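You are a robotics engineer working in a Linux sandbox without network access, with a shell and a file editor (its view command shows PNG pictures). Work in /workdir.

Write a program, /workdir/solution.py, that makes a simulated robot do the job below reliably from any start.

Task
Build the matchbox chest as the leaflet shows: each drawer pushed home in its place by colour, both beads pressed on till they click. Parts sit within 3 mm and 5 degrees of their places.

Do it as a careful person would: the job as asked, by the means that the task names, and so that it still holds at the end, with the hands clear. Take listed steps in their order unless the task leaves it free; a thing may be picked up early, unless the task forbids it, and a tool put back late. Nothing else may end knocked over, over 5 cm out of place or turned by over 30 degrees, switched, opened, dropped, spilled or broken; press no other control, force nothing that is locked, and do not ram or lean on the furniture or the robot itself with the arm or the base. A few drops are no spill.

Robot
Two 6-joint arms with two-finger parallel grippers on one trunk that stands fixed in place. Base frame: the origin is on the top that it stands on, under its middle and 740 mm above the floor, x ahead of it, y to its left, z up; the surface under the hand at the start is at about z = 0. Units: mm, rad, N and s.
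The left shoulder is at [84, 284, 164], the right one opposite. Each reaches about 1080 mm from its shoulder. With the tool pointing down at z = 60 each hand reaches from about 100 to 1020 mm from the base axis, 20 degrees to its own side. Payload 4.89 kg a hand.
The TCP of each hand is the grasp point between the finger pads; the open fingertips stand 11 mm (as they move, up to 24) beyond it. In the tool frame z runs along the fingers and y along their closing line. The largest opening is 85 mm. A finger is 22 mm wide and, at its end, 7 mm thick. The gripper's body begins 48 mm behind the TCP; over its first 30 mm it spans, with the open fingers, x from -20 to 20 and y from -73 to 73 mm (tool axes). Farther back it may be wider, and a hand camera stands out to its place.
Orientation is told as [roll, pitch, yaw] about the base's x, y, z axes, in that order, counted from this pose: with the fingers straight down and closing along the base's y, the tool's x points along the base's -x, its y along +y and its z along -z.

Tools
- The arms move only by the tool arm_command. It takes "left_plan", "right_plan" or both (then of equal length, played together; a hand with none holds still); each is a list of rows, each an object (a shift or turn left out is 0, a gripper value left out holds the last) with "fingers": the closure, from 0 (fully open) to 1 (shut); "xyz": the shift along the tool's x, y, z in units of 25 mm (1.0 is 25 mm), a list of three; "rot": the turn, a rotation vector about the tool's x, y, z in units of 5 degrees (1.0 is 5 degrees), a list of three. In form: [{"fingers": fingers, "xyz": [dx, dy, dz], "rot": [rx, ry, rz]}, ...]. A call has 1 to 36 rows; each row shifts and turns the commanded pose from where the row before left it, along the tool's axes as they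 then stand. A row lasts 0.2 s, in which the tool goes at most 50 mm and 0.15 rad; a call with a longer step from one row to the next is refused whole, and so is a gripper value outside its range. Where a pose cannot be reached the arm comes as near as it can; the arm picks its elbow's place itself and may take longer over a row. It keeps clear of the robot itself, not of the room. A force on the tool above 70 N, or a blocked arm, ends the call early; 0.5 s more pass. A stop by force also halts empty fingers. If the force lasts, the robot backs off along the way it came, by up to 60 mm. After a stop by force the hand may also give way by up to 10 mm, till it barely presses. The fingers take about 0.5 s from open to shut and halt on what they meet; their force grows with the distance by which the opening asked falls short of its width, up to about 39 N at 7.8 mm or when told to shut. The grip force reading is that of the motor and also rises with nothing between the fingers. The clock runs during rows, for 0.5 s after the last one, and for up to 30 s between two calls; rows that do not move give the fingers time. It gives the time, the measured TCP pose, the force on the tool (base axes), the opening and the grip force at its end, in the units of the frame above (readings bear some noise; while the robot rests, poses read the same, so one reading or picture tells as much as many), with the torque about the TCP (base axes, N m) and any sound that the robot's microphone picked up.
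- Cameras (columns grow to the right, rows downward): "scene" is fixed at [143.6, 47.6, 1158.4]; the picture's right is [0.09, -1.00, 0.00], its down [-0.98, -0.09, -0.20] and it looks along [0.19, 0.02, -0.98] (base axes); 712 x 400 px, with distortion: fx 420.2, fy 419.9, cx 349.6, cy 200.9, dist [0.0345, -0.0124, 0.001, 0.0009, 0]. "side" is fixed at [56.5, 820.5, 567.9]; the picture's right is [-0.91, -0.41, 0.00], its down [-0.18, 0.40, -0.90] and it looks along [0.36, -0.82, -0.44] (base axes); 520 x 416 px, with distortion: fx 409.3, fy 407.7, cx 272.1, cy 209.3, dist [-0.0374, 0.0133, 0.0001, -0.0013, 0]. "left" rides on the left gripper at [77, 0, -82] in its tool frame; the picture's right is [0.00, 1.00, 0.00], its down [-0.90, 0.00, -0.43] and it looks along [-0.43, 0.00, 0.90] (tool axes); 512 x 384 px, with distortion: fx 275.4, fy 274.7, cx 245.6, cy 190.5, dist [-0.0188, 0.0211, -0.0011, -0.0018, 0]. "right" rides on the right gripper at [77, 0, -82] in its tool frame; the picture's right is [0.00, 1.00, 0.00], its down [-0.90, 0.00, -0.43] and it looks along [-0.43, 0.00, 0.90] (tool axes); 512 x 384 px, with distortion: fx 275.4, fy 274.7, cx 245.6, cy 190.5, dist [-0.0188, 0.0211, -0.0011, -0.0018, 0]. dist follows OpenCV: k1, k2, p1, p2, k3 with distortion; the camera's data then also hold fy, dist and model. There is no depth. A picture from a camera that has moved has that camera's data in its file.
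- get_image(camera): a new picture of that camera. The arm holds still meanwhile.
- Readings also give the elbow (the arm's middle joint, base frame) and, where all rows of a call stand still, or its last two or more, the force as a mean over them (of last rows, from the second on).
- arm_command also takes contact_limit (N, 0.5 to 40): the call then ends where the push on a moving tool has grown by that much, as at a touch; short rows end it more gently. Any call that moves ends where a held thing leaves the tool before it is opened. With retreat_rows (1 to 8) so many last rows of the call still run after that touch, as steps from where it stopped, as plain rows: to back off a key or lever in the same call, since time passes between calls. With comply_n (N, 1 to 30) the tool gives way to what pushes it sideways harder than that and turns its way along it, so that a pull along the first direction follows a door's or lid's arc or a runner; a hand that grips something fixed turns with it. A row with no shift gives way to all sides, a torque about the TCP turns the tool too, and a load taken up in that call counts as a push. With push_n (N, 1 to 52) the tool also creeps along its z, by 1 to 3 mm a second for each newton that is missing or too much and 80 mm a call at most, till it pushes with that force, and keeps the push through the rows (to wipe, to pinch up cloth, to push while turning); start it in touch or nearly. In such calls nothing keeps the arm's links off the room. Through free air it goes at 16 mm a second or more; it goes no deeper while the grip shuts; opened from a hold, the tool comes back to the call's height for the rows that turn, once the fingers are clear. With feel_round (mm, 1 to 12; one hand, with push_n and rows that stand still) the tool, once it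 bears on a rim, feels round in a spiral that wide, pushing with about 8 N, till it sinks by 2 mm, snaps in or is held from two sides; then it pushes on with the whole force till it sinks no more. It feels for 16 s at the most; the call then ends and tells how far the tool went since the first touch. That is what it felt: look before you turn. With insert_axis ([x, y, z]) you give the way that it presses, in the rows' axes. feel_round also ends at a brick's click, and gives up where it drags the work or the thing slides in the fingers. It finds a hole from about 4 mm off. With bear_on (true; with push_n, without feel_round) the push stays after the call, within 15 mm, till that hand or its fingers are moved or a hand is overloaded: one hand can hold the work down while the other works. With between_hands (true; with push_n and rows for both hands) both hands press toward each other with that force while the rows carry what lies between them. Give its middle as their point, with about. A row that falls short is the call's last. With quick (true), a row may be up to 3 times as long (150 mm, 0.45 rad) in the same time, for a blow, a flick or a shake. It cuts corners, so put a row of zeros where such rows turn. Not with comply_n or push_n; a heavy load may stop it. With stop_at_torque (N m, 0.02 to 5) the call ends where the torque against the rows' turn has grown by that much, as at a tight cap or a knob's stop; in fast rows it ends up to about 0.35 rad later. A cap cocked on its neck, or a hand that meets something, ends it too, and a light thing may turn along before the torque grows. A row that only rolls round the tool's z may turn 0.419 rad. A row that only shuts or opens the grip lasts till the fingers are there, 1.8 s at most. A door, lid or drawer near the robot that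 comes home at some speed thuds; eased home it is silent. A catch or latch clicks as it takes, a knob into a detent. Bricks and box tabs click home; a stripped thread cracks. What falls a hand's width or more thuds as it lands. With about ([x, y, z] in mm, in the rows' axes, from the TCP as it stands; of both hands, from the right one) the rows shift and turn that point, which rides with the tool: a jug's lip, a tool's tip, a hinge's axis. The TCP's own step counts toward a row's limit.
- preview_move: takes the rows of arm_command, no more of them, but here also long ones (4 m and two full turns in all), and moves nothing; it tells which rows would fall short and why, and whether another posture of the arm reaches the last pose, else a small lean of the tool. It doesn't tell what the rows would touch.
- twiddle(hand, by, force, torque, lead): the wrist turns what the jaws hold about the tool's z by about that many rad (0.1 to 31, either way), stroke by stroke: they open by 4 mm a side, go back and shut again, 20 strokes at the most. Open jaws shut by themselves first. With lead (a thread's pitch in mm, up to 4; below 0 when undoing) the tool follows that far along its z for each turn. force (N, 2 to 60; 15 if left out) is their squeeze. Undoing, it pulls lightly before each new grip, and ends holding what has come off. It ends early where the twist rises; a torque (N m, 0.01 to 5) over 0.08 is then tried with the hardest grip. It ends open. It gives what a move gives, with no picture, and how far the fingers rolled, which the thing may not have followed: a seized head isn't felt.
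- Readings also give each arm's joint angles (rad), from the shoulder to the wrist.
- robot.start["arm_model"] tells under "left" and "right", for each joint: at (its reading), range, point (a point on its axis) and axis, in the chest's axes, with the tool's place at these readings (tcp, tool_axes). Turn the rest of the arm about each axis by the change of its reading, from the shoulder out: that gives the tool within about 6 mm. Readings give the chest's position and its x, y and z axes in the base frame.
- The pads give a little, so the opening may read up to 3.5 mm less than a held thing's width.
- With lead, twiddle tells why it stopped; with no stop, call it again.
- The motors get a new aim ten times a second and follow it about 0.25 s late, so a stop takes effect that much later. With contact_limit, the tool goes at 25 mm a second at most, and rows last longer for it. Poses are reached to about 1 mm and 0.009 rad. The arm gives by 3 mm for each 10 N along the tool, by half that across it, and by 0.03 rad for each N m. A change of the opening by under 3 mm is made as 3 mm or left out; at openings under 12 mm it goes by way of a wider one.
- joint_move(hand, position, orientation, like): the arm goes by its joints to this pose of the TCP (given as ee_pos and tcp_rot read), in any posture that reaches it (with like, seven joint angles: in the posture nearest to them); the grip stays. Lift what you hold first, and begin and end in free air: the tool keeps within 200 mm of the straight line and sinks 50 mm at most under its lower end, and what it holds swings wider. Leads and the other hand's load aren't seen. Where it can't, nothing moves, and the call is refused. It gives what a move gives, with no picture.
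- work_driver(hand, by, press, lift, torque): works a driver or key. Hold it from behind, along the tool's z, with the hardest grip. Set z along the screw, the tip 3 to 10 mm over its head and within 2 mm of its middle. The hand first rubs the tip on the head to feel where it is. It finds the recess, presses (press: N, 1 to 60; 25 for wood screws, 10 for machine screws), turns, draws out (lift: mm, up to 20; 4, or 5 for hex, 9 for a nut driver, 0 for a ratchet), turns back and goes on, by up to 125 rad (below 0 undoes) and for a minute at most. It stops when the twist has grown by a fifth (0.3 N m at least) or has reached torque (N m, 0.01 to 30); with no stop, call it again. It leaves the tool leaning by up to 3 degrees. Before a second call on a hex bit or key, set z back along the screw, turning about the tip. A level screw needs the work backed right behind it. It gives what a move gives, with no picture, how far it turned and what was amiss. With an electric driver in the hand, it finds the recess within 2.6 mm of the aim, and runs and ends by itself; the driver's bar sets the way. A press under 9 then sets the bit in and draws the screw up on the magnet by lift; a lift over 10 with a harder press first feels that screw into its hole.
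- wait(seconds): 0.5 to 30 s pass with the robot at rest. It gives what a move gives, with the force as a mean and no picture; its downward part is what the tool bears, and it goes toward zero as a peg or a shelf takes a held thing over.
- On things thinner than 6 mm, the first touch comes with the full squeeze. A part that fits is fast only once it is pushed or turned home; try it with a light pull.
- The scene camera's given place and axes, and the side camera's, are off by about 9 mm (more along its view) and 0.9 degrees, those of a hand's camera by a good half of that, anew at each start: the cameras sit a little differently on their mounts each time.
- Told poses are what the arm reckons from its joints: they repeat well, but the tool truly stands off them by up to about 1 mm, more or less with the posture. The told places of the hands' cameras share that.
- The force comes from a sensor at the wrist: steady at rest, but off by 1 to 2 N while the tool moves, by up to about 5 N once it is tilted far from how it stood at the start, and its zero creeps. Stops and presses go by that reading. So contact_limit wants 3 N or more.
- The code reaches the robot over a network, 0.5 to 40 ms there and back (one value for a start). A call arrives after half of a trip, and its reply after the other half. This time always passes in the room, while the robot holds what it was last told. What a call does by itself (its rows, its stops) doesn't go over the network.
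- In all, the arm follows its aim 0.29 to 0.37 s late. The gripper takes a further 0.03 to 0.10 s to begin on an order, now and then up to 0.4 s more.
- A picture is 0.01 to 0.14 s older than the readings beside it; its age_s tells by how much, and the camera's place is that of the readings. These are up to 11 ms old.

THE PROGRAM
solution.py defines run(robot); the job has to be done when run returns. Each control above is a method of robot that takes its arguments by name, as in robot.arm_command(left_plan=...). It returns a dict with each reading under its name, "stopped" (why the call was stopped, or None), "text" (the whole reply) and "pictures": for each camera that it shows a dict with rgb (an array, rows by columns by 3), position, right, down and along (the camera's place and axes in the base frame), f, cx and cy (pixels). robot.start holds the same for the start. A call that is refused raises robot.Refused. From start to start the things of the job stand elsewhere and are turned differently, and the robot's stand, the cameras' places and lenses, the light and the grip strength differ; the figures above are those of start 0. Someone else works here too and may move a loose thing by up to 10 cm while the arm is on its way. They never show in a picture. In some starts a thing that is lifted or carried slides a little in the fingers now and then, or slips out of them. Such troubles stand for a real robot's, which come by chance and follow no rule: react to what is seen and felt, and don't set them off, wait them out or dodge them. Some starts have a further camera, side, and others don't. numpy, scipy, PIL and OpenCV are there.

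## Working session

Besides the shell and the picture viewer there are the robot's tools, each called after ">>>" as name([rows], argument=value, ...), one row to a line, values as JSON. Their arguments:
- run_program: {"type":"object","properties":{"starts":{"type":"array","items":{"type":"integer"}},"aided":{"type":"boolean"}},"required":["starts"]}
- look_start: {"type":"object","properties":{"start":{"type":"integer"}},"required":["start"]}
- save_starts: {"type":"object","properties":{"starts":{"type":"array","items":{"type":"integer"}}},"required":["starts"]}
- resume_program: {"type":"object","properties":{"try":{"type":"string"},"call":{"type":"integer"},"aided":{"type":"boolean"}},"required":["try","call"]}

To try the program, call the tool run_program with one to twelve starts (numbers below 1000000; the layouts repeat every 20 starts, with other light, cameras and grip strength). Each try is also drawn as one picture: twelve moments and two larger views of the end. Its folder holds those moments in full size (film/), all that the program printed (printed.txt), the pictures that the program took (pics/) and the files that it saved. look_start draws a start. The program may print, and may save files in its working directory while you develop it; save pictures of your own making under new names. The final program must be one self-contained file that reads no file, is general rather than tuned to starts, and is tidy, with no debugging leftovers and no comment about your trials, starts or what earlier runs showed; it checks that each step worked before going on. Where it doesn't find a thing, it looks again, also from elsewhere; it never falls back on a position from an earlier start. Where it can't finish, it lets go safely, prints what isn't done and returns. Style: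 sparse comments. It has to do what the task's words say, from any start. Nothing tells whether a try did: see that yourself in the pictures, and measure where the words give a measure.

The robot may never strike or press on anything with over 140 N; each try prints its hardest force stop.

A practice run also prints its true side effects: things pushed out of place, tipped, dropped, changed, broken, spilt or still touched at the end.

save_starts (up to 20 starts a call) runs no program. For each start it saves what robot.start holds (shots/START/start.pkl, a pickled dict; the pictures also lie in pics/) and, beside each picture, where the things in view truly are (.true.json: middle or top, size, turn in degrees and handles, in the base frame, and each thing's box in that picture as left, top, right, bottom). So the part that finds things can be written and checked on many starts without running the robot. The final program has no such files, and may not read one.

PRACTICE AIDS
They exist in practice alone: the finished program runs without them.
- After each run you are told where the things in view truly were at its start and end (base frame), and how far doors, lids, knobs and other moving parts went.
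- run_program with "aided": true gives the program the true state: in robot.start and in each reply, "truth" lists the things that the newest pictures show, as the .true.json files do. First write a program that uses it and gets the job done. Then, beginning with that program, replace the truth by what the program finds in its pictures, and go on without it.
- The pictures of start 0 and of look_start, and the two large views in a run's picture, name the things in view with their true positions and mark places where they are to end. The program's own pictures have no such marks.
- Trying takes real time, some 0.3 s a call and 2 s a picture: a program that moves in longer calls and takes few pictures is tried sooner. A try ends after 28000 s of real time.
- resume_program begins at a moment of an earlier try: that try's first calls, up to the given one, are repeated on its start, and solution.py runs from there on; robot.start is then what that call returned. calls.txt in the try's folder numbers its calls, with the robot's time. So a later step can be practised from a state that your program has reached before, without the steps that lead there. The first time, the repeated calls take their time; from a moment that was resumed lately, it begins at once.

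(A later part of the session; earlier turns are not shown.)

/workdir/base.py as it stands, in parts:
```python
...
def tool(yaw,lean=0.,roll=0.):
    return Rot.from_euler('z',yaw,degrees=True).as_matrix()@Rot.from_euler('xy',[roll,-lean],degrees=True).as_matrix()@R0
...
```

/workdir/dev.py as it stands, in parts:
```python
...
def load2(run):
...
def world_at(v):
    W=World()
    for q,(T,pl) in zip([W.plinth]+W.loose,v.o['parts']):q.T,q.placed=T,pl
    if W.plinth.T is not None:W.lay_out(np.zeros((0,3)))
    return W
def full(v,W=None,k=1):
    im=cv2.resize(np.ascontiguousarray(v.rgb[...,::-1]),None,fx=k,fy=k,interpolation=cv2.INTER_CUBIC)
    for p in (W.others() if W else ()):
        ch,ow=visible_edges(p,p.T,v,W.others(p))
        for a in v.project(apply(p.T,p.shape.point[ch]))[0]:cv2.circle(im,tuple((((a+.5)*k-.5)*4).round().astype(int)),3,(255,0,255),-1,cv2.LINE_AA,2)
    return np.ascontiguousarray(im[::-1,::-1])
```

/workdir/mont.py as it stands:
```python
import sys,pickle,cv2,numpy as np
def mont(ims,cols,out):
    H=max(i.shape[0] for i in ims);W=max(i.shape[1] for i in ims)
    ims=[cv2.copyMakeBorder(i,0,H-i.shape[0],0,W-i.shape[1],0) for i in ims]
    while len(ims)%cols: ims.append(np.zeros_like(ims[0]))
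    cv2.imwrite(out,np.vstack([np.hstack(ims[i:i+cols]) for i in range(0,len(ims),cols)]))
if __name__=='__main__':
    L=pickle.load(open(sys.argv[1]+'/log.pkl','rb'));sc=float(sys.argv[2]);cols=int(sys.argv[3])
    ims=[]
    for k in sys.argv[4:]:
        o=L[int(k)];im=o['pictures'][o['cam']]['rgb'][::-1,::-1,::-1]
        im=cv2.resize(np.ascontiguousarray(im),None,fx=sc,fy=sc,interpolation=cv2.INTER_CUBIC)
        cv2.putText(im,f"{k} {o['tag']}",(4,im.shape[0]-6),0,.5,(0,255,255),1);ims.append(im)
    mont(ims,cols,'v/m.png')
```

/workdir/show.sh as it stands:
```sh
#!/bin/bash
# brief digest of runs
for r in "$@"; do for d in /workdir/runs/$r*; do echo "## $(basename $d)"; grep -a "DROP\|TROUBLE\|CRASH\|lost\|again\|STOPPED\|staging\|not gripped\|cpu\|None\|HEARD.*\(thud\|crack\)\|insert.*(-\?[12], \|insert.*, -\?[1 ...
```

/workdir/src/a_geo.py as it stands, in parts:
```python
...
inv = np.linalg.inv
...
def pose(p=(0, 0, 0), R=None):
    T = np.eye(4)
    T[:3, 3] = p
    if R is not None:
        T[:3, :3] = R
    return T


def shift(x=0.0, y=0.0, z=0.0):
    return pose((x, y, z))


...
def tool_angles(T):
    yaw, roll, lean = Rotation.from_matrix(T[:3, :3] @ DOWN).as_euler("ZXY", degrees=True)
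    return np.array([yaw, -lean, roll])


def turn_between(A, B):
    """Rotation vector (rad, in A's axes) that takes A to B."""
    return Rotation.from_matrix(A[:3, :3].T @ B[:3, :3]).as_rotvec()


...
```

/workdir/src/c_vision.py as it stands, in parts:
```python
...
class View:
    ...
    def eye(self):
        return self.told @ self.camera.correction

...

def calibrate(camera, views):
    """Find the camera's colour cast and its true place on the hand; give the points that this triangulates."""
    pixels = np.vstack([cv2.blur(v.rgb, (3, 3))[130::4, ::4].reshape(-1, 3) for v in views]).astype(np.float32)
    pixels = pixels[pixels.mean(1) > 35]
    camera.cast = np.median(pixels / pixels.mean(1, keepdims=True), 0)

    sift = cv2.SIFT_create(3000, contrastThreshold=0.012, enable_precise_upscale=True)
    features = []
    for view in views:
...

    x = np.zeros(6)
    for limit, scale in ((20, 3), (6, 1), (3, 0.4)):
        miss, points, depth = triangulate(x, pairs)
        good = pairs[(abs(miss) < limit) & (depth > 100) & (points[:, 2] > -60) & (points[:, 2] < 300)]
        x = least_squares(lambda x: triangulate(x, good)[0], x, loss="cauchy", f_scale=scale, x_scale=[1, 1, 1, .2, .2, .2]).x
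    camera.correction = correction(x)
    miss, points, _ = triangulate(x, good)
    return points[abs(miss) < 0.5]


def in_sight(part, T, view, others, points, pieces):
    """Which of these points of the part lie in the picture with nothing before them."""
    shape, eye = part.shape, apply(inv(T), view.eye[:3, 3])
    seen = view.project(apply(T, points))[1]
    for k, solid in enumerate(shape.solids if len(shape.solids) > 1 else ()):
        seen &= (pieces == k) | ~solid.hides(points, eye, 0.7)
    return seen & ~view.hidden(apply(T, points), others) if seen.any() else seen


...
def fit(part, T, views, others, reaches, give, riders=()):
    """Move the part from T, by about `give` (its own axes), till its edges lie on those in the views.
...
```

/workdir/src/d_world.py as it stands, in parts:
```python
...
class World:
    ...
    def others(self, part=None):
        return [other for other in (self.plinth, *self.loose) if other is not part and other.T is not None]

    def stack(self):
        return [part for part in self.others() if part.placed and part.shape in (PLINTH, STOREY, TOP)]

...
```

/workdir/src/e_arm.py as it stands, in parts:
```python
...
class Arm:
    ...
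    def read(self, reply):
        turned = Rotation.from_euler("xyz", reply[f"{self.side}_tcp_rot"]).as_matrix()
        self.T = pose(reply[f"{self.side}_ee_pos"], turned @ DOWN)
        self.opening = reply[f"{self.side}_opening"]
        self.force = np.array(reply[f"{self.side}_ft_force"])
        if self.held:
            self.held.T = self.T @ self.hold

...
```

```bash
cd /workdir; ./show.sh 016
```

```text
## 016_start1
[114 134s p31] insert storey (1, 0) left 100.67 short 0 [  1.3   -0.32 100.67] [-1.1  0.3  1.8]
[118 140s p31] insert storey (-1, 0) left 100.47 short 0 [ -1.1   -0.27 100.47] [0.  1.4 1.4]
[124 153s p31] insert storey (0, 1) left 0.47 short 0 [0.02 1.83 0.47] [0.  0.9 1.9]
[147 179s p37] CRASH Traceback (most recent call last): /   File "solution.py", line 1493, in run /     try: _run(Spy(robot)) /          ~~~~^^^^^^^^^^^^ /   File "soluti
[147 179s p37] cpu 16
## 016_start2
[78 82s p24] found red drawer None
[115 145s p31] insert storey (1, 0) left 100.26 short 0 [  0.98  -0.24 100.26] [-0.3  0.   1.4]
[119 155s p31] insert storey (-1, 0) left 1.26 short 0 [-0.34  1.16  1.26] [1.7 1.5 3.9]
[624 710s p108] staging right [  0. -15.  -0.] [ -0. -15.   0.] [384. 130.  12.]
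[911 1072s p164] TROUBLE a red drawer is not to be seen
[987 1152s p188] TROUBLE a red drawer is not to be seen
[1063 1236s p212] TROUBLE a red drawer is not to be seen
[1139 1322s p236] TROUBLE a red drawer is not to be seen
[1215 1406s p260] TROUBLE a red drawer is not to be seen
[1291 1492s p284] TROUBLE a red drawer is not to be seen
[1367 1577s p308] TROUBLE a red drawer is not to be seen
[1443 1662s p332] TROUBLE a red drawer is not to be seen
[1443 1662s p332] CRASH Traceback (most recent call last): /   File "solution.py", line 1493, in run /     try: _run(Spy(robot)) /          ~~~~^^^^^^^^^^^^ /   File "sol
[1443 1662s p332] cpu 138
## 016_start4
[78 79s p24] found red drawer None
[128 148s p31] insert storey (1, 0) left 98.43 short 0 [ 0.74  0.8  98.43] [-0.4  0.4  0.5]
[132 153s p31] insert storey (-1, 0) left 98.24 short 0 [-0.93 -0.34 98.24] [-0.2  1.1 -0.8]
[136 163s p31] insert storey (0, 1) left 0.13 short 0 [0.24 2.07 0.13] [-0.5 -0.2  0.5]
[165 196s p37] STOPPED stopped in row 3 (left hand): the held thing left the tool; the commanded pose is now the measured one
[165 196s p37] DROP storey [375.8  75.3  61.4] y-90 t0 49.2 stopped in row 3 (left hand): the held thing left the tool; the commanded pose is now the measured one
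[165 196s p37] lost storey [375.8  75.3  61.4] y-90 t0
[179 219s p41] found again storey [376.7  75.   25.1] y-90 t0
[415 501s p83] insert bead (1, 0) left 9.97 short 2 [0.51 0.33 9.97] [0.1 0.3 0.3]
[421 508s p83] insert bead (-1, 0) left 9.87 short 2 [-0.27  0.6   9.87] [0.6 0.5 0.4]
[427 516s p83] insert bead (0, 1) left 9.47 short 2 [-0.2   0.22  9.47] [0.3 0.1 0.4]
[431 521s p83] insert bead (0, -1) left 1.67 short 2 [ 0.48 -1.21  1.67] [ 0.6 -3.7  2.3]
[571 688s p106] lost blue drawer [383.6 -92.6  36.2] y-90 t0
[660 786s p134] found again blue drawer None
[695 843s p138] insert blue drawer (1, 0) left 39.58 short 22 [-39.58   0.13   2.35] [-1.6  0.3  0.6]
[702 852s p138] insert blue drawer (-1, 0) left 39.51 short 22 [-39.51   0.47  -0.19] [-1.2  0.   0.1]
[709 862s p138] insert blue drawer (0, 1) left 39.54 short 22 [-39.54   1.26   1.29] [-2.1 -0.3 -0.4]
[716 872s p138] insert blue drawer (0, -1) left 39.64 short 22 [-39.64  -0.24   0.59] [-1.7 -0.6  0.2]
[731 891s p139] insert blue drawer (1, 1) left 39.46 short 22 [-39.46   0.61   1.79] [-2.   0.1  0. ]
[744 908s p139] insert blue drawer (-1, -1) left 39.49 short 22 [-39.49  -1.1   -0.35] [-1.9 -0.6 -0.1]
[751 917s p139] insert blue drawer (1, -1) left 39.66 short 22 [-39.66  -0.49   1.99] [-1.8 -0.2  0. ]
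[758 927s p139] insert blue drawer (-1, 1) left 39.62 short 22 [-39.62   0.75  -0.37] [-0.9 -0.6 -0.2]
[773 946s p140] insert blue drawer (2, 0) left 39.52 short 22 [-39.52   0.39   2.93] [-1.4 -0.1  0.6]
[780 956s p140] insert blue drawer (-2, 0) left 39.36 short 22 [-39.36   0.16  -1.51] [-2.2  0.1 -0.3]
[791 971s p140] insert blue drawer (0, 2) left 39.54 short 22 [-39.53   2.02   0.61] [-2.2 -0.5 -0.5]
[800 983s p140] insert blue drawer (0, -2) left 39.64 short 22 [-39.64  -1.75   0.51] [-1.  -0.4  0.1]
[801 984s p140] TROUBLE the blue drawer doesn't go in
[852 1052s p148] insert blue drawer (1, 0) left 39.69 short 22 [-39.69   0.16   1.75] [-2.4 -0.4 -1.6]
[863 1066s p148] insert blue drawer (-1, 0) left 39.69 short 22 [-39.69   0.4   -0.85] [-2.2  0.  -1.8]
[870 1076s p148] insert blue drawer (0, 1) left 39.69 short 22 [-39.69   0.45   0.95] [-1.8 -0.1 -1.5]
[877 1085s p148] insert blue drawer (0, -1) left 39.85 short 22 [-39.85  -0.35   0.58] [-1.6  0.4 -1.3]
[896 1109s p149] insert blue drawer (1, 1) left 39.88 short 22 [-39.87   0.76   2.06] [-1.7 -0.5 -1.6]
[903 1120s p149] insert blue drawer (-1, -1) left 39.83 short 22 [-39.83  -0.45  -0.69] [-1.9 -0.1 -0.9]
[910 1130s p149] insert blue drawer (1, -1) left 39.73 short 22 [-39.73  -0.45   1.91] [-1.5 -0.4 -1.7]
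[923 1146s p149] insert blue drawer (-1, 1) left 39.97 short 22 [-39.97   0.89  -0.53] [-1.9  0.  -1.5]
[940 1168s p150] insert blue drawer (2, 0) left 39.9 short 22 [-39.9    0.6    3.14] [-2.2  0.3 -1. ]
[947 1177s p150] insert blue drawer (-2, 0) left 39.82 short 22 [-39.82   0.06  -1.68] [-1.9  0.1 -1.2]
[954 1187s p150] insert blue drawer (0, 2) left 39.79 short 22 [-39.78   1.27   1.25] [-2.1  0.3 -1.4]
[961 1198s p150] insert blue drawer (0, -2) left 39.92 short 22 [-39.93  -1.12   0.31] [-1.8  0.2 -1.3]
[962 1199s p150] TROUBLE the blue drawer doesn't go in
[1012 1262s p158] insert blue drawer (1, 0) left 39.51 short 22 [-39.51   0.08   1.94] [-1.6 -0.2 -1.1]
[1019 1271s p158] insert blue drawer (-1, 0) left 39.81 short 22 [-39.81   0.08  -0.76] [-1.7  0.  -1.2]
[1032 1288s p158] insert blue drawer (0, 1) left 39.73 short 22 [-39.73   0.58   0.83] [-1.1  0.2 -0.9]
[1041 1300s p158] insert blue drawer (0, -1) left 39.81 short 22 [-39.81  -0.28   0.44] [-1.6  0.1 -1.1]
[1058 1321s p159] insert blue drawer (1, 1) left 39.81 short 22 [-39.81   1.05   2.04] [-1.7  0.1 -0.9]
[1065 1330s p159] insert blue drawer (-1, -1) left 39.71 short 22 [-39.71  -0.76  -0.95] [-2.4  0.3 -1. ]
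[1074 1342s p159] insert blue drawer (1, -1) left 39.71 short 22 [-39.71  -0.66   2.05] [-1.5 -0.4 -1.4]
[1081 1352s p159] insert blue drawer (-1, 1) left 39.61 short 22 [-39.61   0.94  -0.25] [-1.9  0.3 -1.6]
[1100 1376s p160] insert blue drawer (2, 0) left 39.71 short 22 [-39.71   0.04   2.55] [-1.7  0.3 -1.2]
[1107 1385s p160] insert blue drawer (-2, 0) left 39.54 short 22 [-39.54   0.31  -1.68] [-1.4  0.5 -1.3]
[1114 1395s p160] insert blue drawer (0, 2) left 39.54 short 22 [-39.54   1.61   0.32] [-1.1 -0.3 -0.9]
[1121 1404s p160] insert blue drawer (0, -2) left 39.73 short 22 [-39.73  -1.36   1.13] [-1.7  0.8 -1.4]
[1122 1405s p160] TROUBLE the blue drawer doesn't go in
[1124 1407s p160] STOPPED stopped in row 6 (left hand): the held thing left the tool; the commanded pose is now the measured one
[1124 1407s p160] DROP blue drawer [342.4 -12.7 130.6] y-90 t0 37.2 stopped in row 6 (left hand): the held thing left the tool; the commanded pose is now the measured one
[1124 1407s p160] CRASH ^^^^^ /   File "solution.py", line 1425, in fill /     self.free_hands() /     ~~~~~~~~~~~~~~~^^ /   File "solution.py", line 1411, in free_hands 
[1124 1407s p160] cpu 47
## 016_start6
[198 215s p47] CRASH Traceback (most recent call last): /   File "solution.py", line 1493, in run /     try: _run(Spy(robot)) /          ~~~~^^^^^^^^^^^^ /   File "soluti
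[198 215s p47] cpu 17
```

```bash
cd /workdir && grep -a -A42 "===== 7" runs/016_start4/dbg.txt | grep -v ' best ' | cut -c1-150; for s in 1 2 4 6; do grep -a -m1 -A12 "===== 0" runs/016_start$s/dbg.txt | grep 'chest\|support\|hand\|hover'; grep -a "cal \|best plinth" runs/016_start$s/dbg.txt; done
```

```text
[503 610s p96] ===== 7 blue drawer of storey 1
[511 624s p98] examined blue drawer [ 289.7 -289.3   21.5] y-110 t0 0.59 2
[512 624s p98] reach right [ 255. -277.   81.  -20.   20.    0.] (row 17: the arm would meet the robot's body; short by 25.0 mm and 0.0
[514 624s p98] reach right [332. -94.  98.   0.  10.   0.] (row 18: the arm would meet the robot's body; short by 32.0 mm and 0.0
[515 624s p98] reach right [ 255. -277.   81.  -20.   20.    0.] (row 17: the arm would meet the robot's body; short by 25.0 mm and 0.0
[516 624s p98] reach right [ 254. -276.   83.  -20.   20.    0.] (row 17: the arm would meet the robot's body; short by 22.0 mm and 0.0
[518 624s p98] plan right cost 2.0 60.4 [-20.  -0.   0.] [ 0. -0.  0.]
[527 635s p101] chest [ 389.48 -117.75   11.43] 0.05 0.54
[527 635s p101] support [ 0.11 -0.    0.  ] 0.05 0.51
[530 638s p102] hover blue drawer [ 0.84  0.06 -0.01] [0.85 0.58] 0.76
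[533 643s p102] down [-0.03 -0.29 -0.54] [ 0.6 -0.1  0.1]
[539 649s p103] in hand blue drawer [ 1.53  0.7  -0.02] [ 0.01  2.65 -0.07] 0.54
[541 651s p103] settle 0 [-0.1 -0.2  0. ] 0.18
[544 656s p103] push [ 8.  0. -0.] [0.1 0.7 0.3]
[545 658s p103] insert blue drawer (0, 0) left 28.71 short 28 [-28.71  -0.5    0.59] [-2.9  0.1  1. ]
[554 670s p103] push [16.8  0.  -0. ] [-0.9  0.  -0.1]
[556 673s p103] push [ 9.9  0.  -0. ] [-0.4 -0.3  0.2]
[558 676s p103] push [ 7.9  0.  -0. ] [-0.3 -0.1 -0.1]
[560 678s p103] push [ 3.  0. -0.] [-3.1  0.9  0. ]
[560 678s p103] pushed [-0.  -0.  -0.7] [-2.6  0.8  0.2]
[571 688s p106] chest [ 389.71 -117.62   11.69] -0.1 0.55
[571 688s p106] support [ 0.15 -0.02  0.  ] -0.11 0.57
[571 688s p106] verify blue drawer 0 [ 2.46 -0.05  0.01] 0.0 0.27
[571 688s p106] verify blue drawer 7 [-0.27 -0.01 -0.01] 0.0 0.35
[571 688s p106] verify blue drawer 14 [-14.   0.   0.] 0.0 0.0
[571 688s p106] verify blue drawer 21 [-21.   0.   0.] 0.0 0.0
[571 688s p106] verify blue drawer 28 [-28.   0.   0.] 0.0 0.0
[571 688s p106] verify blue drawer 35 [-35.   0.   0.] 0.0 0.0
[571 688s p106] verify blue drawer 42 [-42.   0.   0.] 0.0 0.0
[571 688s p106] verify blue drawer 49 [-49.   0.   0.] 0.0 0.0
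[571 688s p106] verify blue drawer 56 [-56.   0.   0.] 0.0 0.0
[571 688s p106] lost blue drawer [383.6 -92.6  36.2] y-90 t0
[660 786s p134] found again blue drawer None
[666 800s p136] examined blue drawer [ 420.3 -257.6   22.5] y47 t1 0.6 2
[668 800s p136] plan right cost 0.0 60.4 [137.  19.  -0.] [-0. 20.  0.]
[668 800s p136] chest [ 389.72 -117.62   11.68] -0.11 0.55
[668 800s p136] support [ 0.15 -0.02  0.  ] -0.11 0.56
[671 808s p137] hover blue drawer [-0.26 -0.48 -0.06] [0.55 0.33] 0.73
[674 812s p137] down [ 0.57 -0.24 -0.6 ] [ 0.1 -0.3  0.2]
[680 822s p138] in hand blue drawer [0.69 0.93 0.54] [-0.11 -0.1  -0.15] 0.63
[682 824s p138] settle 0 [-2.4  0.  -0.1] 0.19
[95 110s p29] chest [ 389.85 -119.76   12.13] -0.11 0.62
[95 110s p29] support [ 0.    0.06 -0.  ] -0.09 0.64
[98 113s p30] hover storey [ 0.37 -0.    0.12] [0.39 0.07] 0.97
[107 125s p31] in hand storey [0.61 2.45 0.15] [-0.27  0.   -0.27] 0.78
[40 42s p12] cal right [-1.1  2.7 -1.7] 1481
[78 82s p24] cal left [ 0.9  2.3 -5.5] 2045
[78 82s p24] best plinth [(0.69)]
[78 82s p24] best plinth [(0.2)]
[78 82s p24] best plinth [(0.25)]
[96 113s p29] chest [ 389.11 -119.6    11.66] -0.11 0.63
[96 113s p29] support [ 0.02 -0.   -0.  ] -0.09 0.64
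[99 117s p30] hover storey [ 0.06 -0.06 -0.23] [0.24 0.12] 0.94
[108 131s p31] in hand storey [0.2  2.33 0.21] [-0.53 -0.01 -0.09] 0.67
[40 42s p12] cal right [-1.5 -0.7 -3.1] 1260
[78 82s p24] cal left [-3.2  0.6 -0. ] 1176
[78 82s p24] best plinth [(0.67)]
[78 82s p24] best plinth [(0.23)]
[103 110s p29] chest [ 388.93 -119.78   11.47] -0.09 0.64
[40 40s p12] cal right [ 5.1 -6.7  2.4] 698
[78 79s p24] cal left [-8.5  3.2 -3.4] 1281
[78 79s p24] best plinth [(0.61)]
[78 79s p24] best plinth [(0.17)]
[95 106s p29] chest [ 339.01 -119.69   11.69] -0.08 0.66
[95 106s p29] support [-0.02  0.01 -0.  ] -0.06 0.66
[98 109s p30] hover storey [-0.11 -0.09  0.06] [0.15 0.14] 0.94
[107 121s p31] in hand storey [ 0.16 -0.08 -0.1 ] [-0.11 -0.01  0.06] 0.85
[122 139s p34] chest [ 339.28 -119.76   12.06] 0.0 0.67
[122 139s p34] support [-0.14  0.08 -0.  ] -0.0 0.49
[40 42s p12] cal right [-0.8  5.2 -6.2] 1975
[78 80s p24] cal left [-0.9 -5.8 -8.5] 1500
[78 80s p24] best plinth [(0.68)]
[78 80s p24] best plinth [(0.25)]
```

View /workdir/runs/016_start4/film.png

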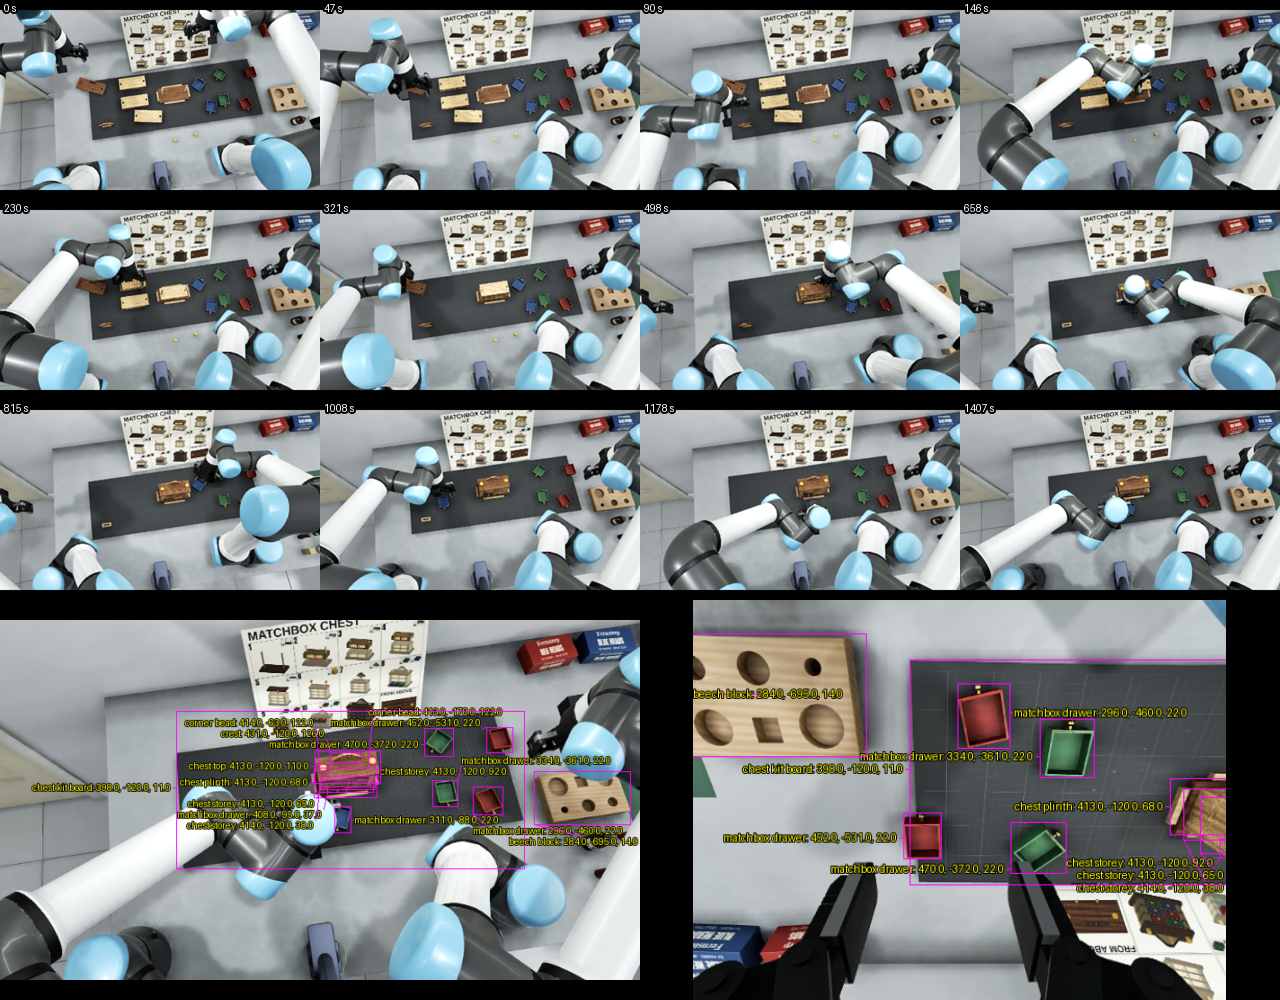

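```bash
cd /workdir && cat > t13.py <<'E'
from dev import *
V,c=load2('016_start4')
mont([full(V[i],world_at(V[106-1]) if i>100 else None) for i in (0,1,5,6,9,11,103,104,105)],3,'v/m.png')
E
python3 t13.py
```

```text
(no output)
```

View /workdir/v/m.png

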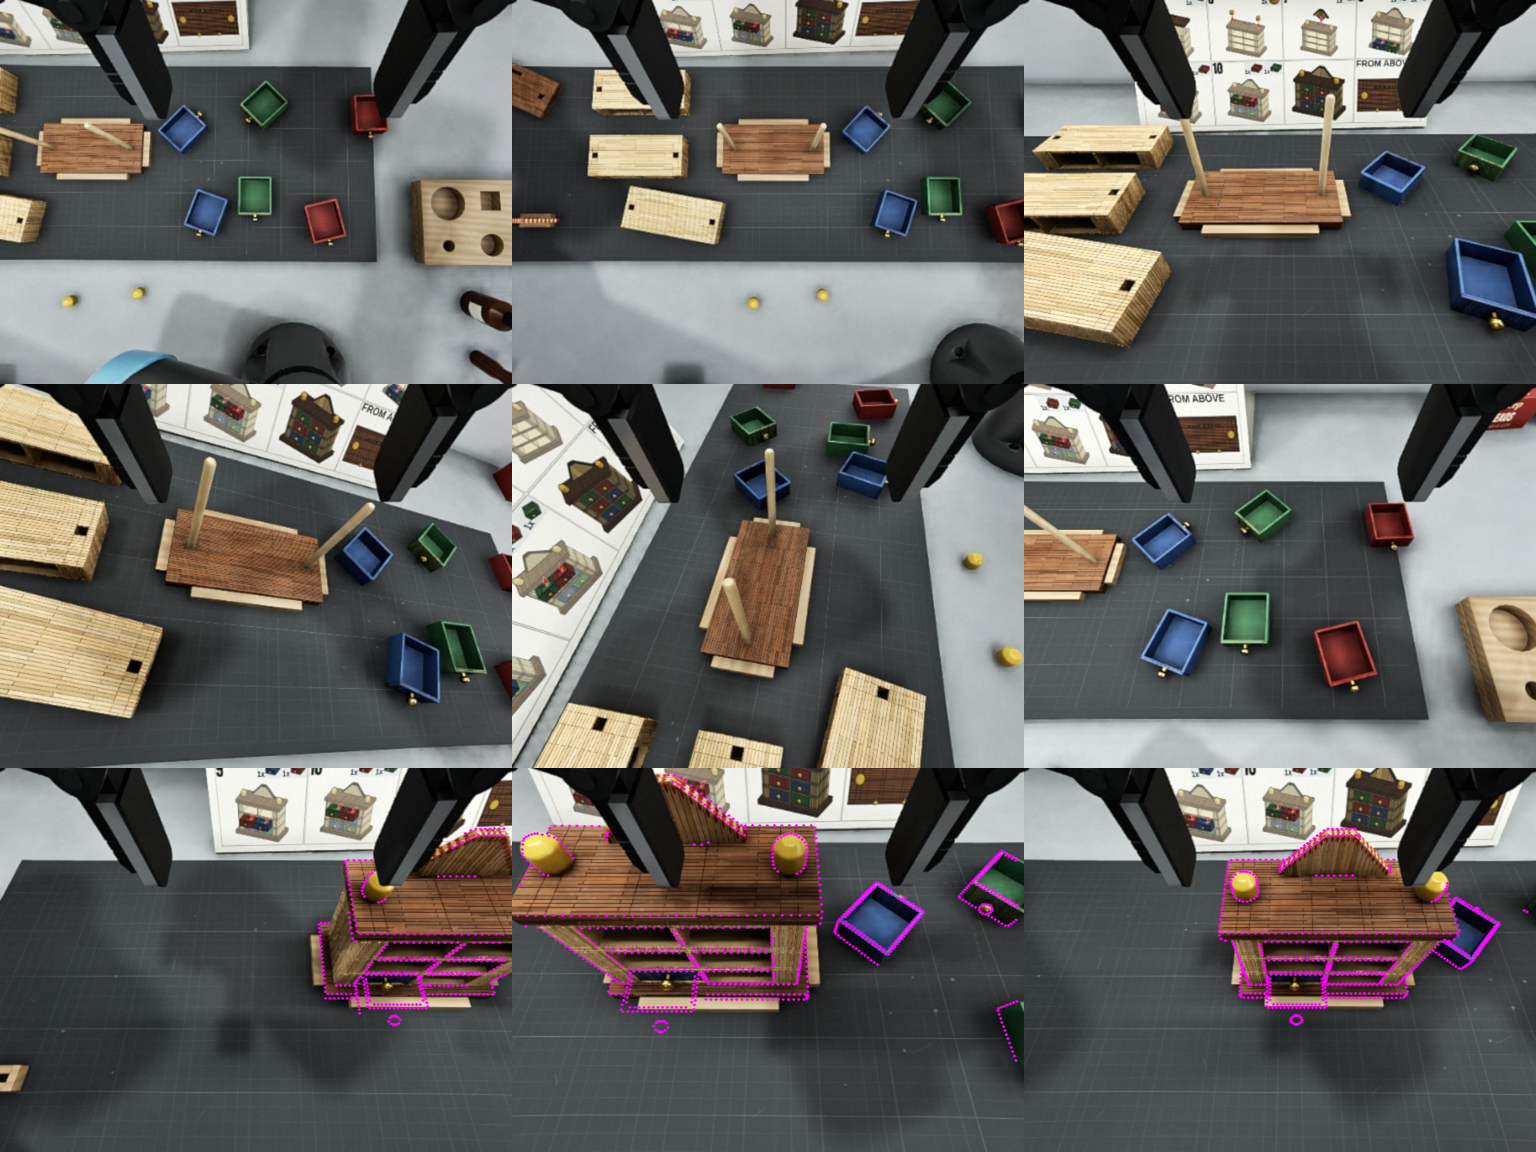

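```bash
cd /workdir && cat > t14.py <<'E'
from dev import *
import dev
V,c=load2('016_start4')
src=open('src/c_vision.py').read()
for side,vs in (('right',V[:12]),('left',V[12:24])):
    cam=c[side];W=world_at(V[24])
    def show(tag):
        k=cam.correction;T,s=fit(W.plinth,W.plinth.T,vs[3:10],W.others(W.plinth),(5,3,1.5,1),(5,5,5,1,1,1))
        print(side,tag,k[:3,3].round(1),np.degrees(turn_between(np.eye(4),k)).round(2),'plinth',T[:3,3].round(1),round(s,2))
    show('run')
    for sub in (vs,vs[::2],vs[1::2],vs[:8],vs[4:]):
        pts=calibrate(cam,sub);show(f'n={len(sub)} {len(pts)}')
E
OMP_NUM_THREADS=1 python3 t14.py
```

```text
right run [ 5.1 -6.7  2.4] [ 0.2  -0.01  0.08] plinth [ 388.4 -118.4   12.2] 0.6
right n=12 787 [ 4.8 -6.7  1.7] [0.23 0.06 0.03] plinth [ 388.4 -118.4   12.7] 0.58
right n=6 220 [ 3.8 -7.3  8.4] [ 0.03  0.07 -0.09] plinth [ 388.8 -119.7    9.9] 0.49
right n=6 298 [ 5.8 -6.9 14.6] [ 0.32 -0.12  1.1 ] plinth [ 388.5 -118.5    6.4] 0.39
right n=8 443 [ 4.1 -7.3  4.3] [-0.05  0.12  0.87] plinth [ 388.8 -119.2   12. ] 0.59
right n=8 343 [ 7.7 -3.4  3.5] [ 0.65 -0.63  0.39] plinth [ 389.1 -119.    12.4] 0.53
left run [-8.5  3.2 -3.4] [ 0.63 -0.42  0.05] plinth [ 388.5 -119.6   12.1] 0.65
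left n=12 1164 [-8.4  3.2 -3.3] [ 0.63 -0.43  0.06] plinth [ 388.5 -119.6   12.1] 0.65
left n=6 260 [-8.2  3.4 -3.6] [ 0.65 -0.45  0.06] plinth [ 388.5 -119.5   12.4] 0.65
left n=6 304 [-8.4  2.9 -3.3] [ 0.61 -0.44  0.03] plinth [ 388.4 -119.6   12. ] 0.65
left n=8 547 [-8.5  3.2 -3.7] [ 0.62 -0.43  0.04] plinth [ 388.5 -119.7   12.2] 0.64
left n=8 468 [-8.2  3.2 -3. ] [ 0.62 -0.48  0.09] plinth [ 388.5 -119.5   12.1] 0.65
```

```bash
cd /workdir && cat > t14.py <<'E'
from dev import *
import dev,inspect
V,c=load2('016_start4')
src=open('src/c_vision.py').read();a=src.index('def calibrate');b=src.index('def in_sight')
f=src[a:b].replace("    return points[abs(miss) < 0.5]","    return pairs,triangulate,x,correction")
exec(f)
np.set_printoptions(linewidth=200,suppress=True)
for side,vs in (('right',V[:12]),('left',V[12:24])):
    pairs,tri,x,corr=calibrate(c[side],vs);m,P,d=tri(x,pairs)
    ok=(d>100)&(P[:,2]>-60)&(P[:,2]<300)
    print(side,len(pairs),ok.sum(),np.histogram(abs(m[ok]),[0,.25,.5,1,2,3,5,10,20,1e9])[0])
    for i in range(12):print(' '.join((lambda s:f"{s.sum():3d}:{np.median(m[s]):4.1f}" if s.sum()>4 else '   .    ')(ok&(abs(m)<6)&(pairs[:,0]==i)&(pairs[:,1]==j)) for j in range(12)))
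    print(np.array([v.tool[:3,3] for v in vs]).round().tolist())
E
OMP_NUM_THREADS=1 python3 t14.py
```

```text
right 4808 3535 [ 462  325  467  547  143   88  151  212 1140]
   .      18: 0.7  30: 0.5  14:-0.1   7: 0.9  11: 1.3  13: 1.2  19:-0.2   9: 0.3   7: 0.9  24:-0.1  28: 0.5
   .        .      44: 0.2  34: 0.6  28:-0.1  35: 0.3  56: 0.7  60: 0.6  28:-0.1  38: 0.4  36: 0.8  12: 0.8
   .        .        .      30:-0.0  22: 0.3  16: 1.1  40: 1.5  53: 0.1  22:-0.2  30: 1.4  62:-0.3  15: 0.8
   .        .        .        .      31: 0.6  22: 1.2  39: 1.9  62:-0.1  22:-0.4  50: 1.7  27:-0.2  15: 0.8
   .        .        .        .        .       7: 0.2  36: 0.5  23: 0.6  43:-0.7  31: 0.4  15: 0.8   6: 1.0
   .        .        .        .        .        .      70: 0.0  65: 1.4   9:-0.2  47:-0.0  29: 1.3  14: 1.0
   .        .        .        .        .        .        .      78: 1.7  22: 0.8  83: 0.1  57: 2.0  28: 1.6
   .        .        .        .        .        .        .        .      17: 0.4  54: 1.4  61: 0.3  16:-0.2
   .        .        .        .        .        .        .        .        .      42: 0.7  16: 0.3    .    
   .        .        .        .        .        .        .        .        .        .      38: 1.9  15: 1.0
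   .        .        .        .        .        .        .        .        .        .        .      30: 0.4
   .        .        .        .        .        .        .        .        .        .        .        .    
[[338.0, -380.0, 320.0], [338.0, -130.0, 320.0], [298.0, -230.0, 273.0], [366.0, -198.0, 185.0], [385.0, -97.0, 190.0], [292.0, -150.0, 170.0], [340.0, -81.0, 174.0], [339.0, -239.0, 175.0], [385.0, -122.0, 190.0], [362.0, -83.0, 185.0], [327.0, -280.0, 270.0], [318.0, -410.0, 230.0]]
left 3947 2832 [ 845  319  173   87   38   42   89  146 1093]
   .      20:-0.1  29: 0.1  15:-0.2   5: 0.1    .       5: 0.0   9: 0.0  13:-0.1   6:-0.0  24: 0.1  14: 0.0
   .        .      26: 0.0  25:-0.0  18: 0.1  20:-0.2  26:-0.3  28:-0.1  20: 0.2  31:-0.1  36: 0.0  11: 0.1
   .        .        .      38:-0.0  12:-0.1  23:-0.1  39:-0.0  45:-0.0  14: 0.0  24: 0.1  62: 0.0  18:-0.3
   .        .        .        .      18: 0.1  21:-0.1  28:-0.1  60:-0.1  16: 0.2  46: 0.0  29: 0.0  11:-0.2
   .        .        .        .        .      10:-0.1  23:-0.1  18: 0.1  30: 0.1  31:-0.1  26:-0.2  10:-0.1
   .        .        .        .        .        .      41: 0.1  36:-0.1   8:-0.1  23:-0.0  30:-0.2    .    
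   .        .        .        .        .        .        .      46: 0.0  16:-0.4  41:-0.1  40:-0.1  16:-0.1
   .        .        .        .        .        .        .        .      14:-0.2  31: 0.1  37: 0.0  13:-0.1
   .        .        .        .        .        .        .        .        .      12:-0.2  18:-0.0    .    
   .        .        .        .        .        .        .        .        .        .      34:-0.1   8: 0.1
   .        .        .        .        .        .        .        .        .        .        .      17: 0.1
   .        .        .        .        .        .        .        .        .        .        .        .    
[[338.0, 200.0, 320.0], [338.0, -50.0, 320.0], [298.0, 50.0, 272.0], [366.0, 18.0, 185.0], [385.0, -84.0, 190.0], [292.0, -30.0, 171.0], [340.0, -99.0, 174.0], [339.0, 58.0, 175.0], [385.0, -56.0, 190.0], [362.0, -97.0, 185.0], [326.0, 100.0, 270.0], [318.0, 230.0, 231.0]]
```

```bash
cd /workdir && cat >> t14.py <<'E'
E
cat > t14.py <<'E'
from dev import *
V,c=load2('016_start4')
src=open('src/c_vision.py').read();a=src.index('def calibrate');b=src.index('def in_sight')
f=src[a:b].replace("    return points[abs(miss) < 0.5]","    return pairs,triangulate,x,correction")
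exec(f)
np.set_printoptions(linewidth=200,suppress=True)
pairs,tri,x,corr=calibrate(c['right'],V[:12])
print(x.round(2))
for x in (np.zeros(6),x):
  for scale in np.geomspace(10,.4,16):
    m,P,d=tri(x,pairs);ok=(d>100)&(P[:,2]>-60)&(P[:,2]<300)
    J=np.stack([(tri(x+e,pairs)[0]-m)/.01 for e in .01*np.eye(6)],1);w=ok/(1+(m/scale)**2)**2
    x=x-np.linalg.solve(J.T@(J*w[:,None]),J.T@(w*m));print(round(scale,1),x.round(2),(ok&(abs(m)<.5)).sum())
E
OMP_NUM_THREADS=1 python3 t14.py
```

```text
[ 4.82 -6.73  1.7   0.23  0.06  0.03]
10.0 [ 0.4  -1.49  0.22  0.6   0.44  0.17] 293
8.1 [ 2.42 -4.31  1.81  0.42  0.31  0.11] 472
6.5 [ 3.91 -5.74  2.56  0.29  0.15  0.08] 580
5.3 [ 4.5  -6.27  2.75  0.23  0.09  0.07] 693
4.2 [ 4.68 -6.5   2.82  0.21  0.07  0.07] 742
3.4 [ 4.74 -6.64  2.85  0.19  0.07  0.07] 755
2.8 [ 4.75 -6.73  2.86  0.19  0.07  0.07] 760
2.2 [ 4.75 -6.79  2.83  0.18  0.07  0.06] 757
1.8 [ 4.75 -6.83  2.76  0.19  0.07  0.05] 756
1.4 [ 4.75 -6.84  2.64  0.19  0.07  0.04] 756
1.2 [ 4.76 -6.84  2.47  0.2   0.07  0.03] 763
0.9 [ 4.78 -6.82  2.25  0.2   0.06  0.02] 761
0.8 [ 4.8  -6.79  2.02  0.21  0.06  0.02] 764
0.6 [ 4.81 -6.75  1.79  0.22  0.06  0.02] 778
0.5 [ 4.82 -6.72  1.61  0.23  0.05  0.02] 783
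0.4 [ 4.83 -6.69  1.47  0.24  0.05  0.02] 796
10.0 [ 4.79 -5.97  2.1   0.28  0.05  0.05] 787
8.1 [ 4.76 -6.    2.42  0.27  0.05  0.06] 752
6.5 [ 4.76 -6.2   2.62  0.25  0.06  0.06] 740
5.3 [ 4.77 -6.39  2.75  0.22  0.06  0.06] 736
4.2 [ 4.78 -6.54  2.81  0.2   0.06  0.07] 747
3.4 [ 4.78 -6.65  2.85  0.19  0.06  0.07] 755
2.8 [ 4.77 -6.73  2.86  0.19  0.07  0.07] 756
2.2 [ 4.76 -6.79  2.83  0.18  0.07  0.06] 757
1.8 [ 4.75 -6.83  2.76  0.19  0.07  0.05] 756
1.4 [ 4.75 -6.84  2.64  0.19  0.07  0.04] 756
1.2 [ 4.76 -6.84  2.47  0.2   0.07  0.03] 763
0.9 [ 4.78 -6.82  2.25  0.2   0.06  0.02] 762
0.8 [ 4.8  -6.79  2.02  0.21  0.06  0.02] 764
0.6 [ 4.81 -6.76  1.8   0.22  0.06  0.02] 778
0.5 [ 4.82 -6.72  1.61  0.23  0.05  0.02] 783
0.4 [ 4.83 -6.69  1.47  0.24  0.05  0.02] 797
```

```bash
cd /workdir && cat > t14.py <<'E'
from dev import *
V,c=load2('016_start4')
src=open('src/c_vision.py').read();a=src.index('def calibrate');b=src.index('def in_sight')
f=src[a:b].replace("    return points[abs(miss) < 0.5]","    return pairs,triangulate,x,correction,told")
exec(f)
np.set_printoptions(linewidth=200,suppress=True)
vs=V[:12]
print({k:v for k,v in vs[0].o['pic'].items() if k!='rgb'})
for v in vs:print((inv(v.tool)@v.told)[:3,3].round(2),np.degrees(turn_between(inv(vs[0].tool)@vs[0].told,inv(v.tool)@v.told)).round(2),v.o['pic'].get('age_s'))
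pairs,tri,x0,corr,told=calibrate(c['right'],vs)
m,P,d=tri(x0,pairs);pairs=pairs[(d>100)&(P[:,2]>-60)&(P[:,2]<300)&(abs(m)<5)];told0=told.copy()
def solve(name,n,fn,prior):
    x=np.r_[x0,np.zeros(n)];pr=np.r_[np.full(6,1e-4),prior*np.ones(n)]
    for scale in np.geomspace(3,.4,8):
        m=fn(x);J=np.stack([(fn(x+e)-m)/.01 for e in .01*np.eye(len(x))],1);w=1/(1+(m/scale)**2)**2
        x=x-np.linalg.solve(J.T@(J*w[:,None])+np.diag(pr),J.T@(w*m)+pr*x)
    print(name,(abs(fn(x))<.5).sum(),len(pairs),x[:6].round(2));told[:]=told0;return x[6:]
def intr(x):
    p=pairs.copy()
    for k in(2,5):
        r=(p[:,k:k+2]**2).sum(1,keepdims=True);p[:,k:k+2]=p[:,k:k+2]*(1+x[6:8]/100+x[10]/100*r)+x[8:10]/275
    return tri(x[:6],p)[0]
print(solve('intr',5,intr,1e-3).round(2))
def per(x):
    for i in range(12):told[i]=shift(*told0[i,:3,3])@corr(x[6+6*i:12+6*i]*[1,1,1,.2,.2,.2])@pose(R=told0[i,:3,:3])
    return tri(x[:6],pairs)[0]
print(np.c_[solve('per',72,per,.3).reshape(12,6)*[1,1,1,.2,.2,.2],[v.tool[:3,3] for v in vs],[tool_angles(v.tool) for v in vs]].round(2))
E
OMP_NUM_THREADS=1 python3 t14.py
```

```text
{'position': array([ 293.5, -381.9,  422.1]), 'right': array([-0.0067,  1.    ,  0.0018]), 'down': array([0.9953, 0.0064, 0.0973]), 'along': array([ 0.0973,  0.0024, -0.9953]), 'f': 275.4, 'cx': 245.6, 'cy': 190.5, 'fy': 274.7, 'dist': array([-0.0188,  0.0211, -0.0011, -0.0018,  0.    ]), 'model': 'radial', 'age_s': 0.052}
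[ 76.6   -0.97 -80.66] [0. 0. 0.] 0.052
[ 76.64  -1.04 -80.46] [-0.08  0.02  0.  ] 0.038
[ 76.66  -1.06 -80.5 ] [-0.08  0.04  0.04] 0.048
[ 76.45  -1.09 -80.14] [-0.15  0.01  0.03] 0.033
[ 76.44  -1.07 -80.63] [-0.08 -0.    0.05] 0.042
[ 76.75  -1.2  -80.41] [-0.07  0.04  0.13] 0.042
[ 76.33  -1.15 -80.84] [0.04 0.07 0.04] 0.04
[ 76.46  -1.23 -80.84] [0.06 0.05 0.05] 0.026
[ 76.47  -0.97 -80.82] [0.04 0.02 0.01] 0.025
[ 76.63  -1.06 -80.48] [0.07 0.1  0.07] 0.034
[ 76.79  -1.28 -80.4 ] [0.04 0.05 0.05] 0.043
[ 76.4   -1.25 -80.4 ] [0.01 0.   0.06] 0.053
intr 895 2032 [ 5.85 -5.63 -2.55  0.04  0.27  0.2 ]
[-0.6  -0.48 -2.04 -1.68 -2.23]
per 1599 2032 [ 3.56 -6.82  2.43  0.17  0.23  0.08]
[[   0.09   -0.27   -0.32   -0.      0.15    0.02  338.1  -380.5   320.2     0.3   -19.88    0.11]
 [  -0.22    0.09    0.2    -0.08   -0.06    0.02  338.   -130.    320.5    -0.04  -20.11    0.11]
 [   0.14    0.34    0.08   -0.15   -0.01   -0.01  298.3  -229.7   272.6    79.94  -14.9     0.17]
 [   0.13   -0.4    -0.38    0.      0.05   -0.01  365.9  -198.4   185.1    85.07    4.98   -0.11]
 [   0.02   -0.04    0.11    0.01   -0.06    0.01  384.9   -97.1   189.6    40.11  -20.11    0.  ]
 [   0.33    0.23    0.38    0.04   -0.13    0.    291.9  -150.    170.4    -0.07   21.89    0.27]
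 [   0.18    0.12    0.33   -0.     -0.17    0.11  339.6   -81.2   174.1    -0.09   -0.06  -20.28]
 [  -0.22    0.12   -0.51    0.03    0.08   -0.03  339.2  -238.6   175.1     0.2     0.24   19.88]
 [  -0.05   -0.05   -0.06   -0.04    0.      0.03  385.2  -122.4   190.    -39.95  -20.     -0.11]
 [   0.35   -0.04    0.51   -0.04   -0.12    0.09  361.8   -83.4   184.8   -80.08    4.93    0.17]
 [  -0.08   -0.29   -0.36   -0.06    0.09    0.01  326.9  -279.6   270.1   -70.02  -15.07    0.  ]
 [  -0.69    0.18    0.01    0.07    0.18   -0.03  318.3  -410.    229.7     0.11   -0.      0.  ]]
```

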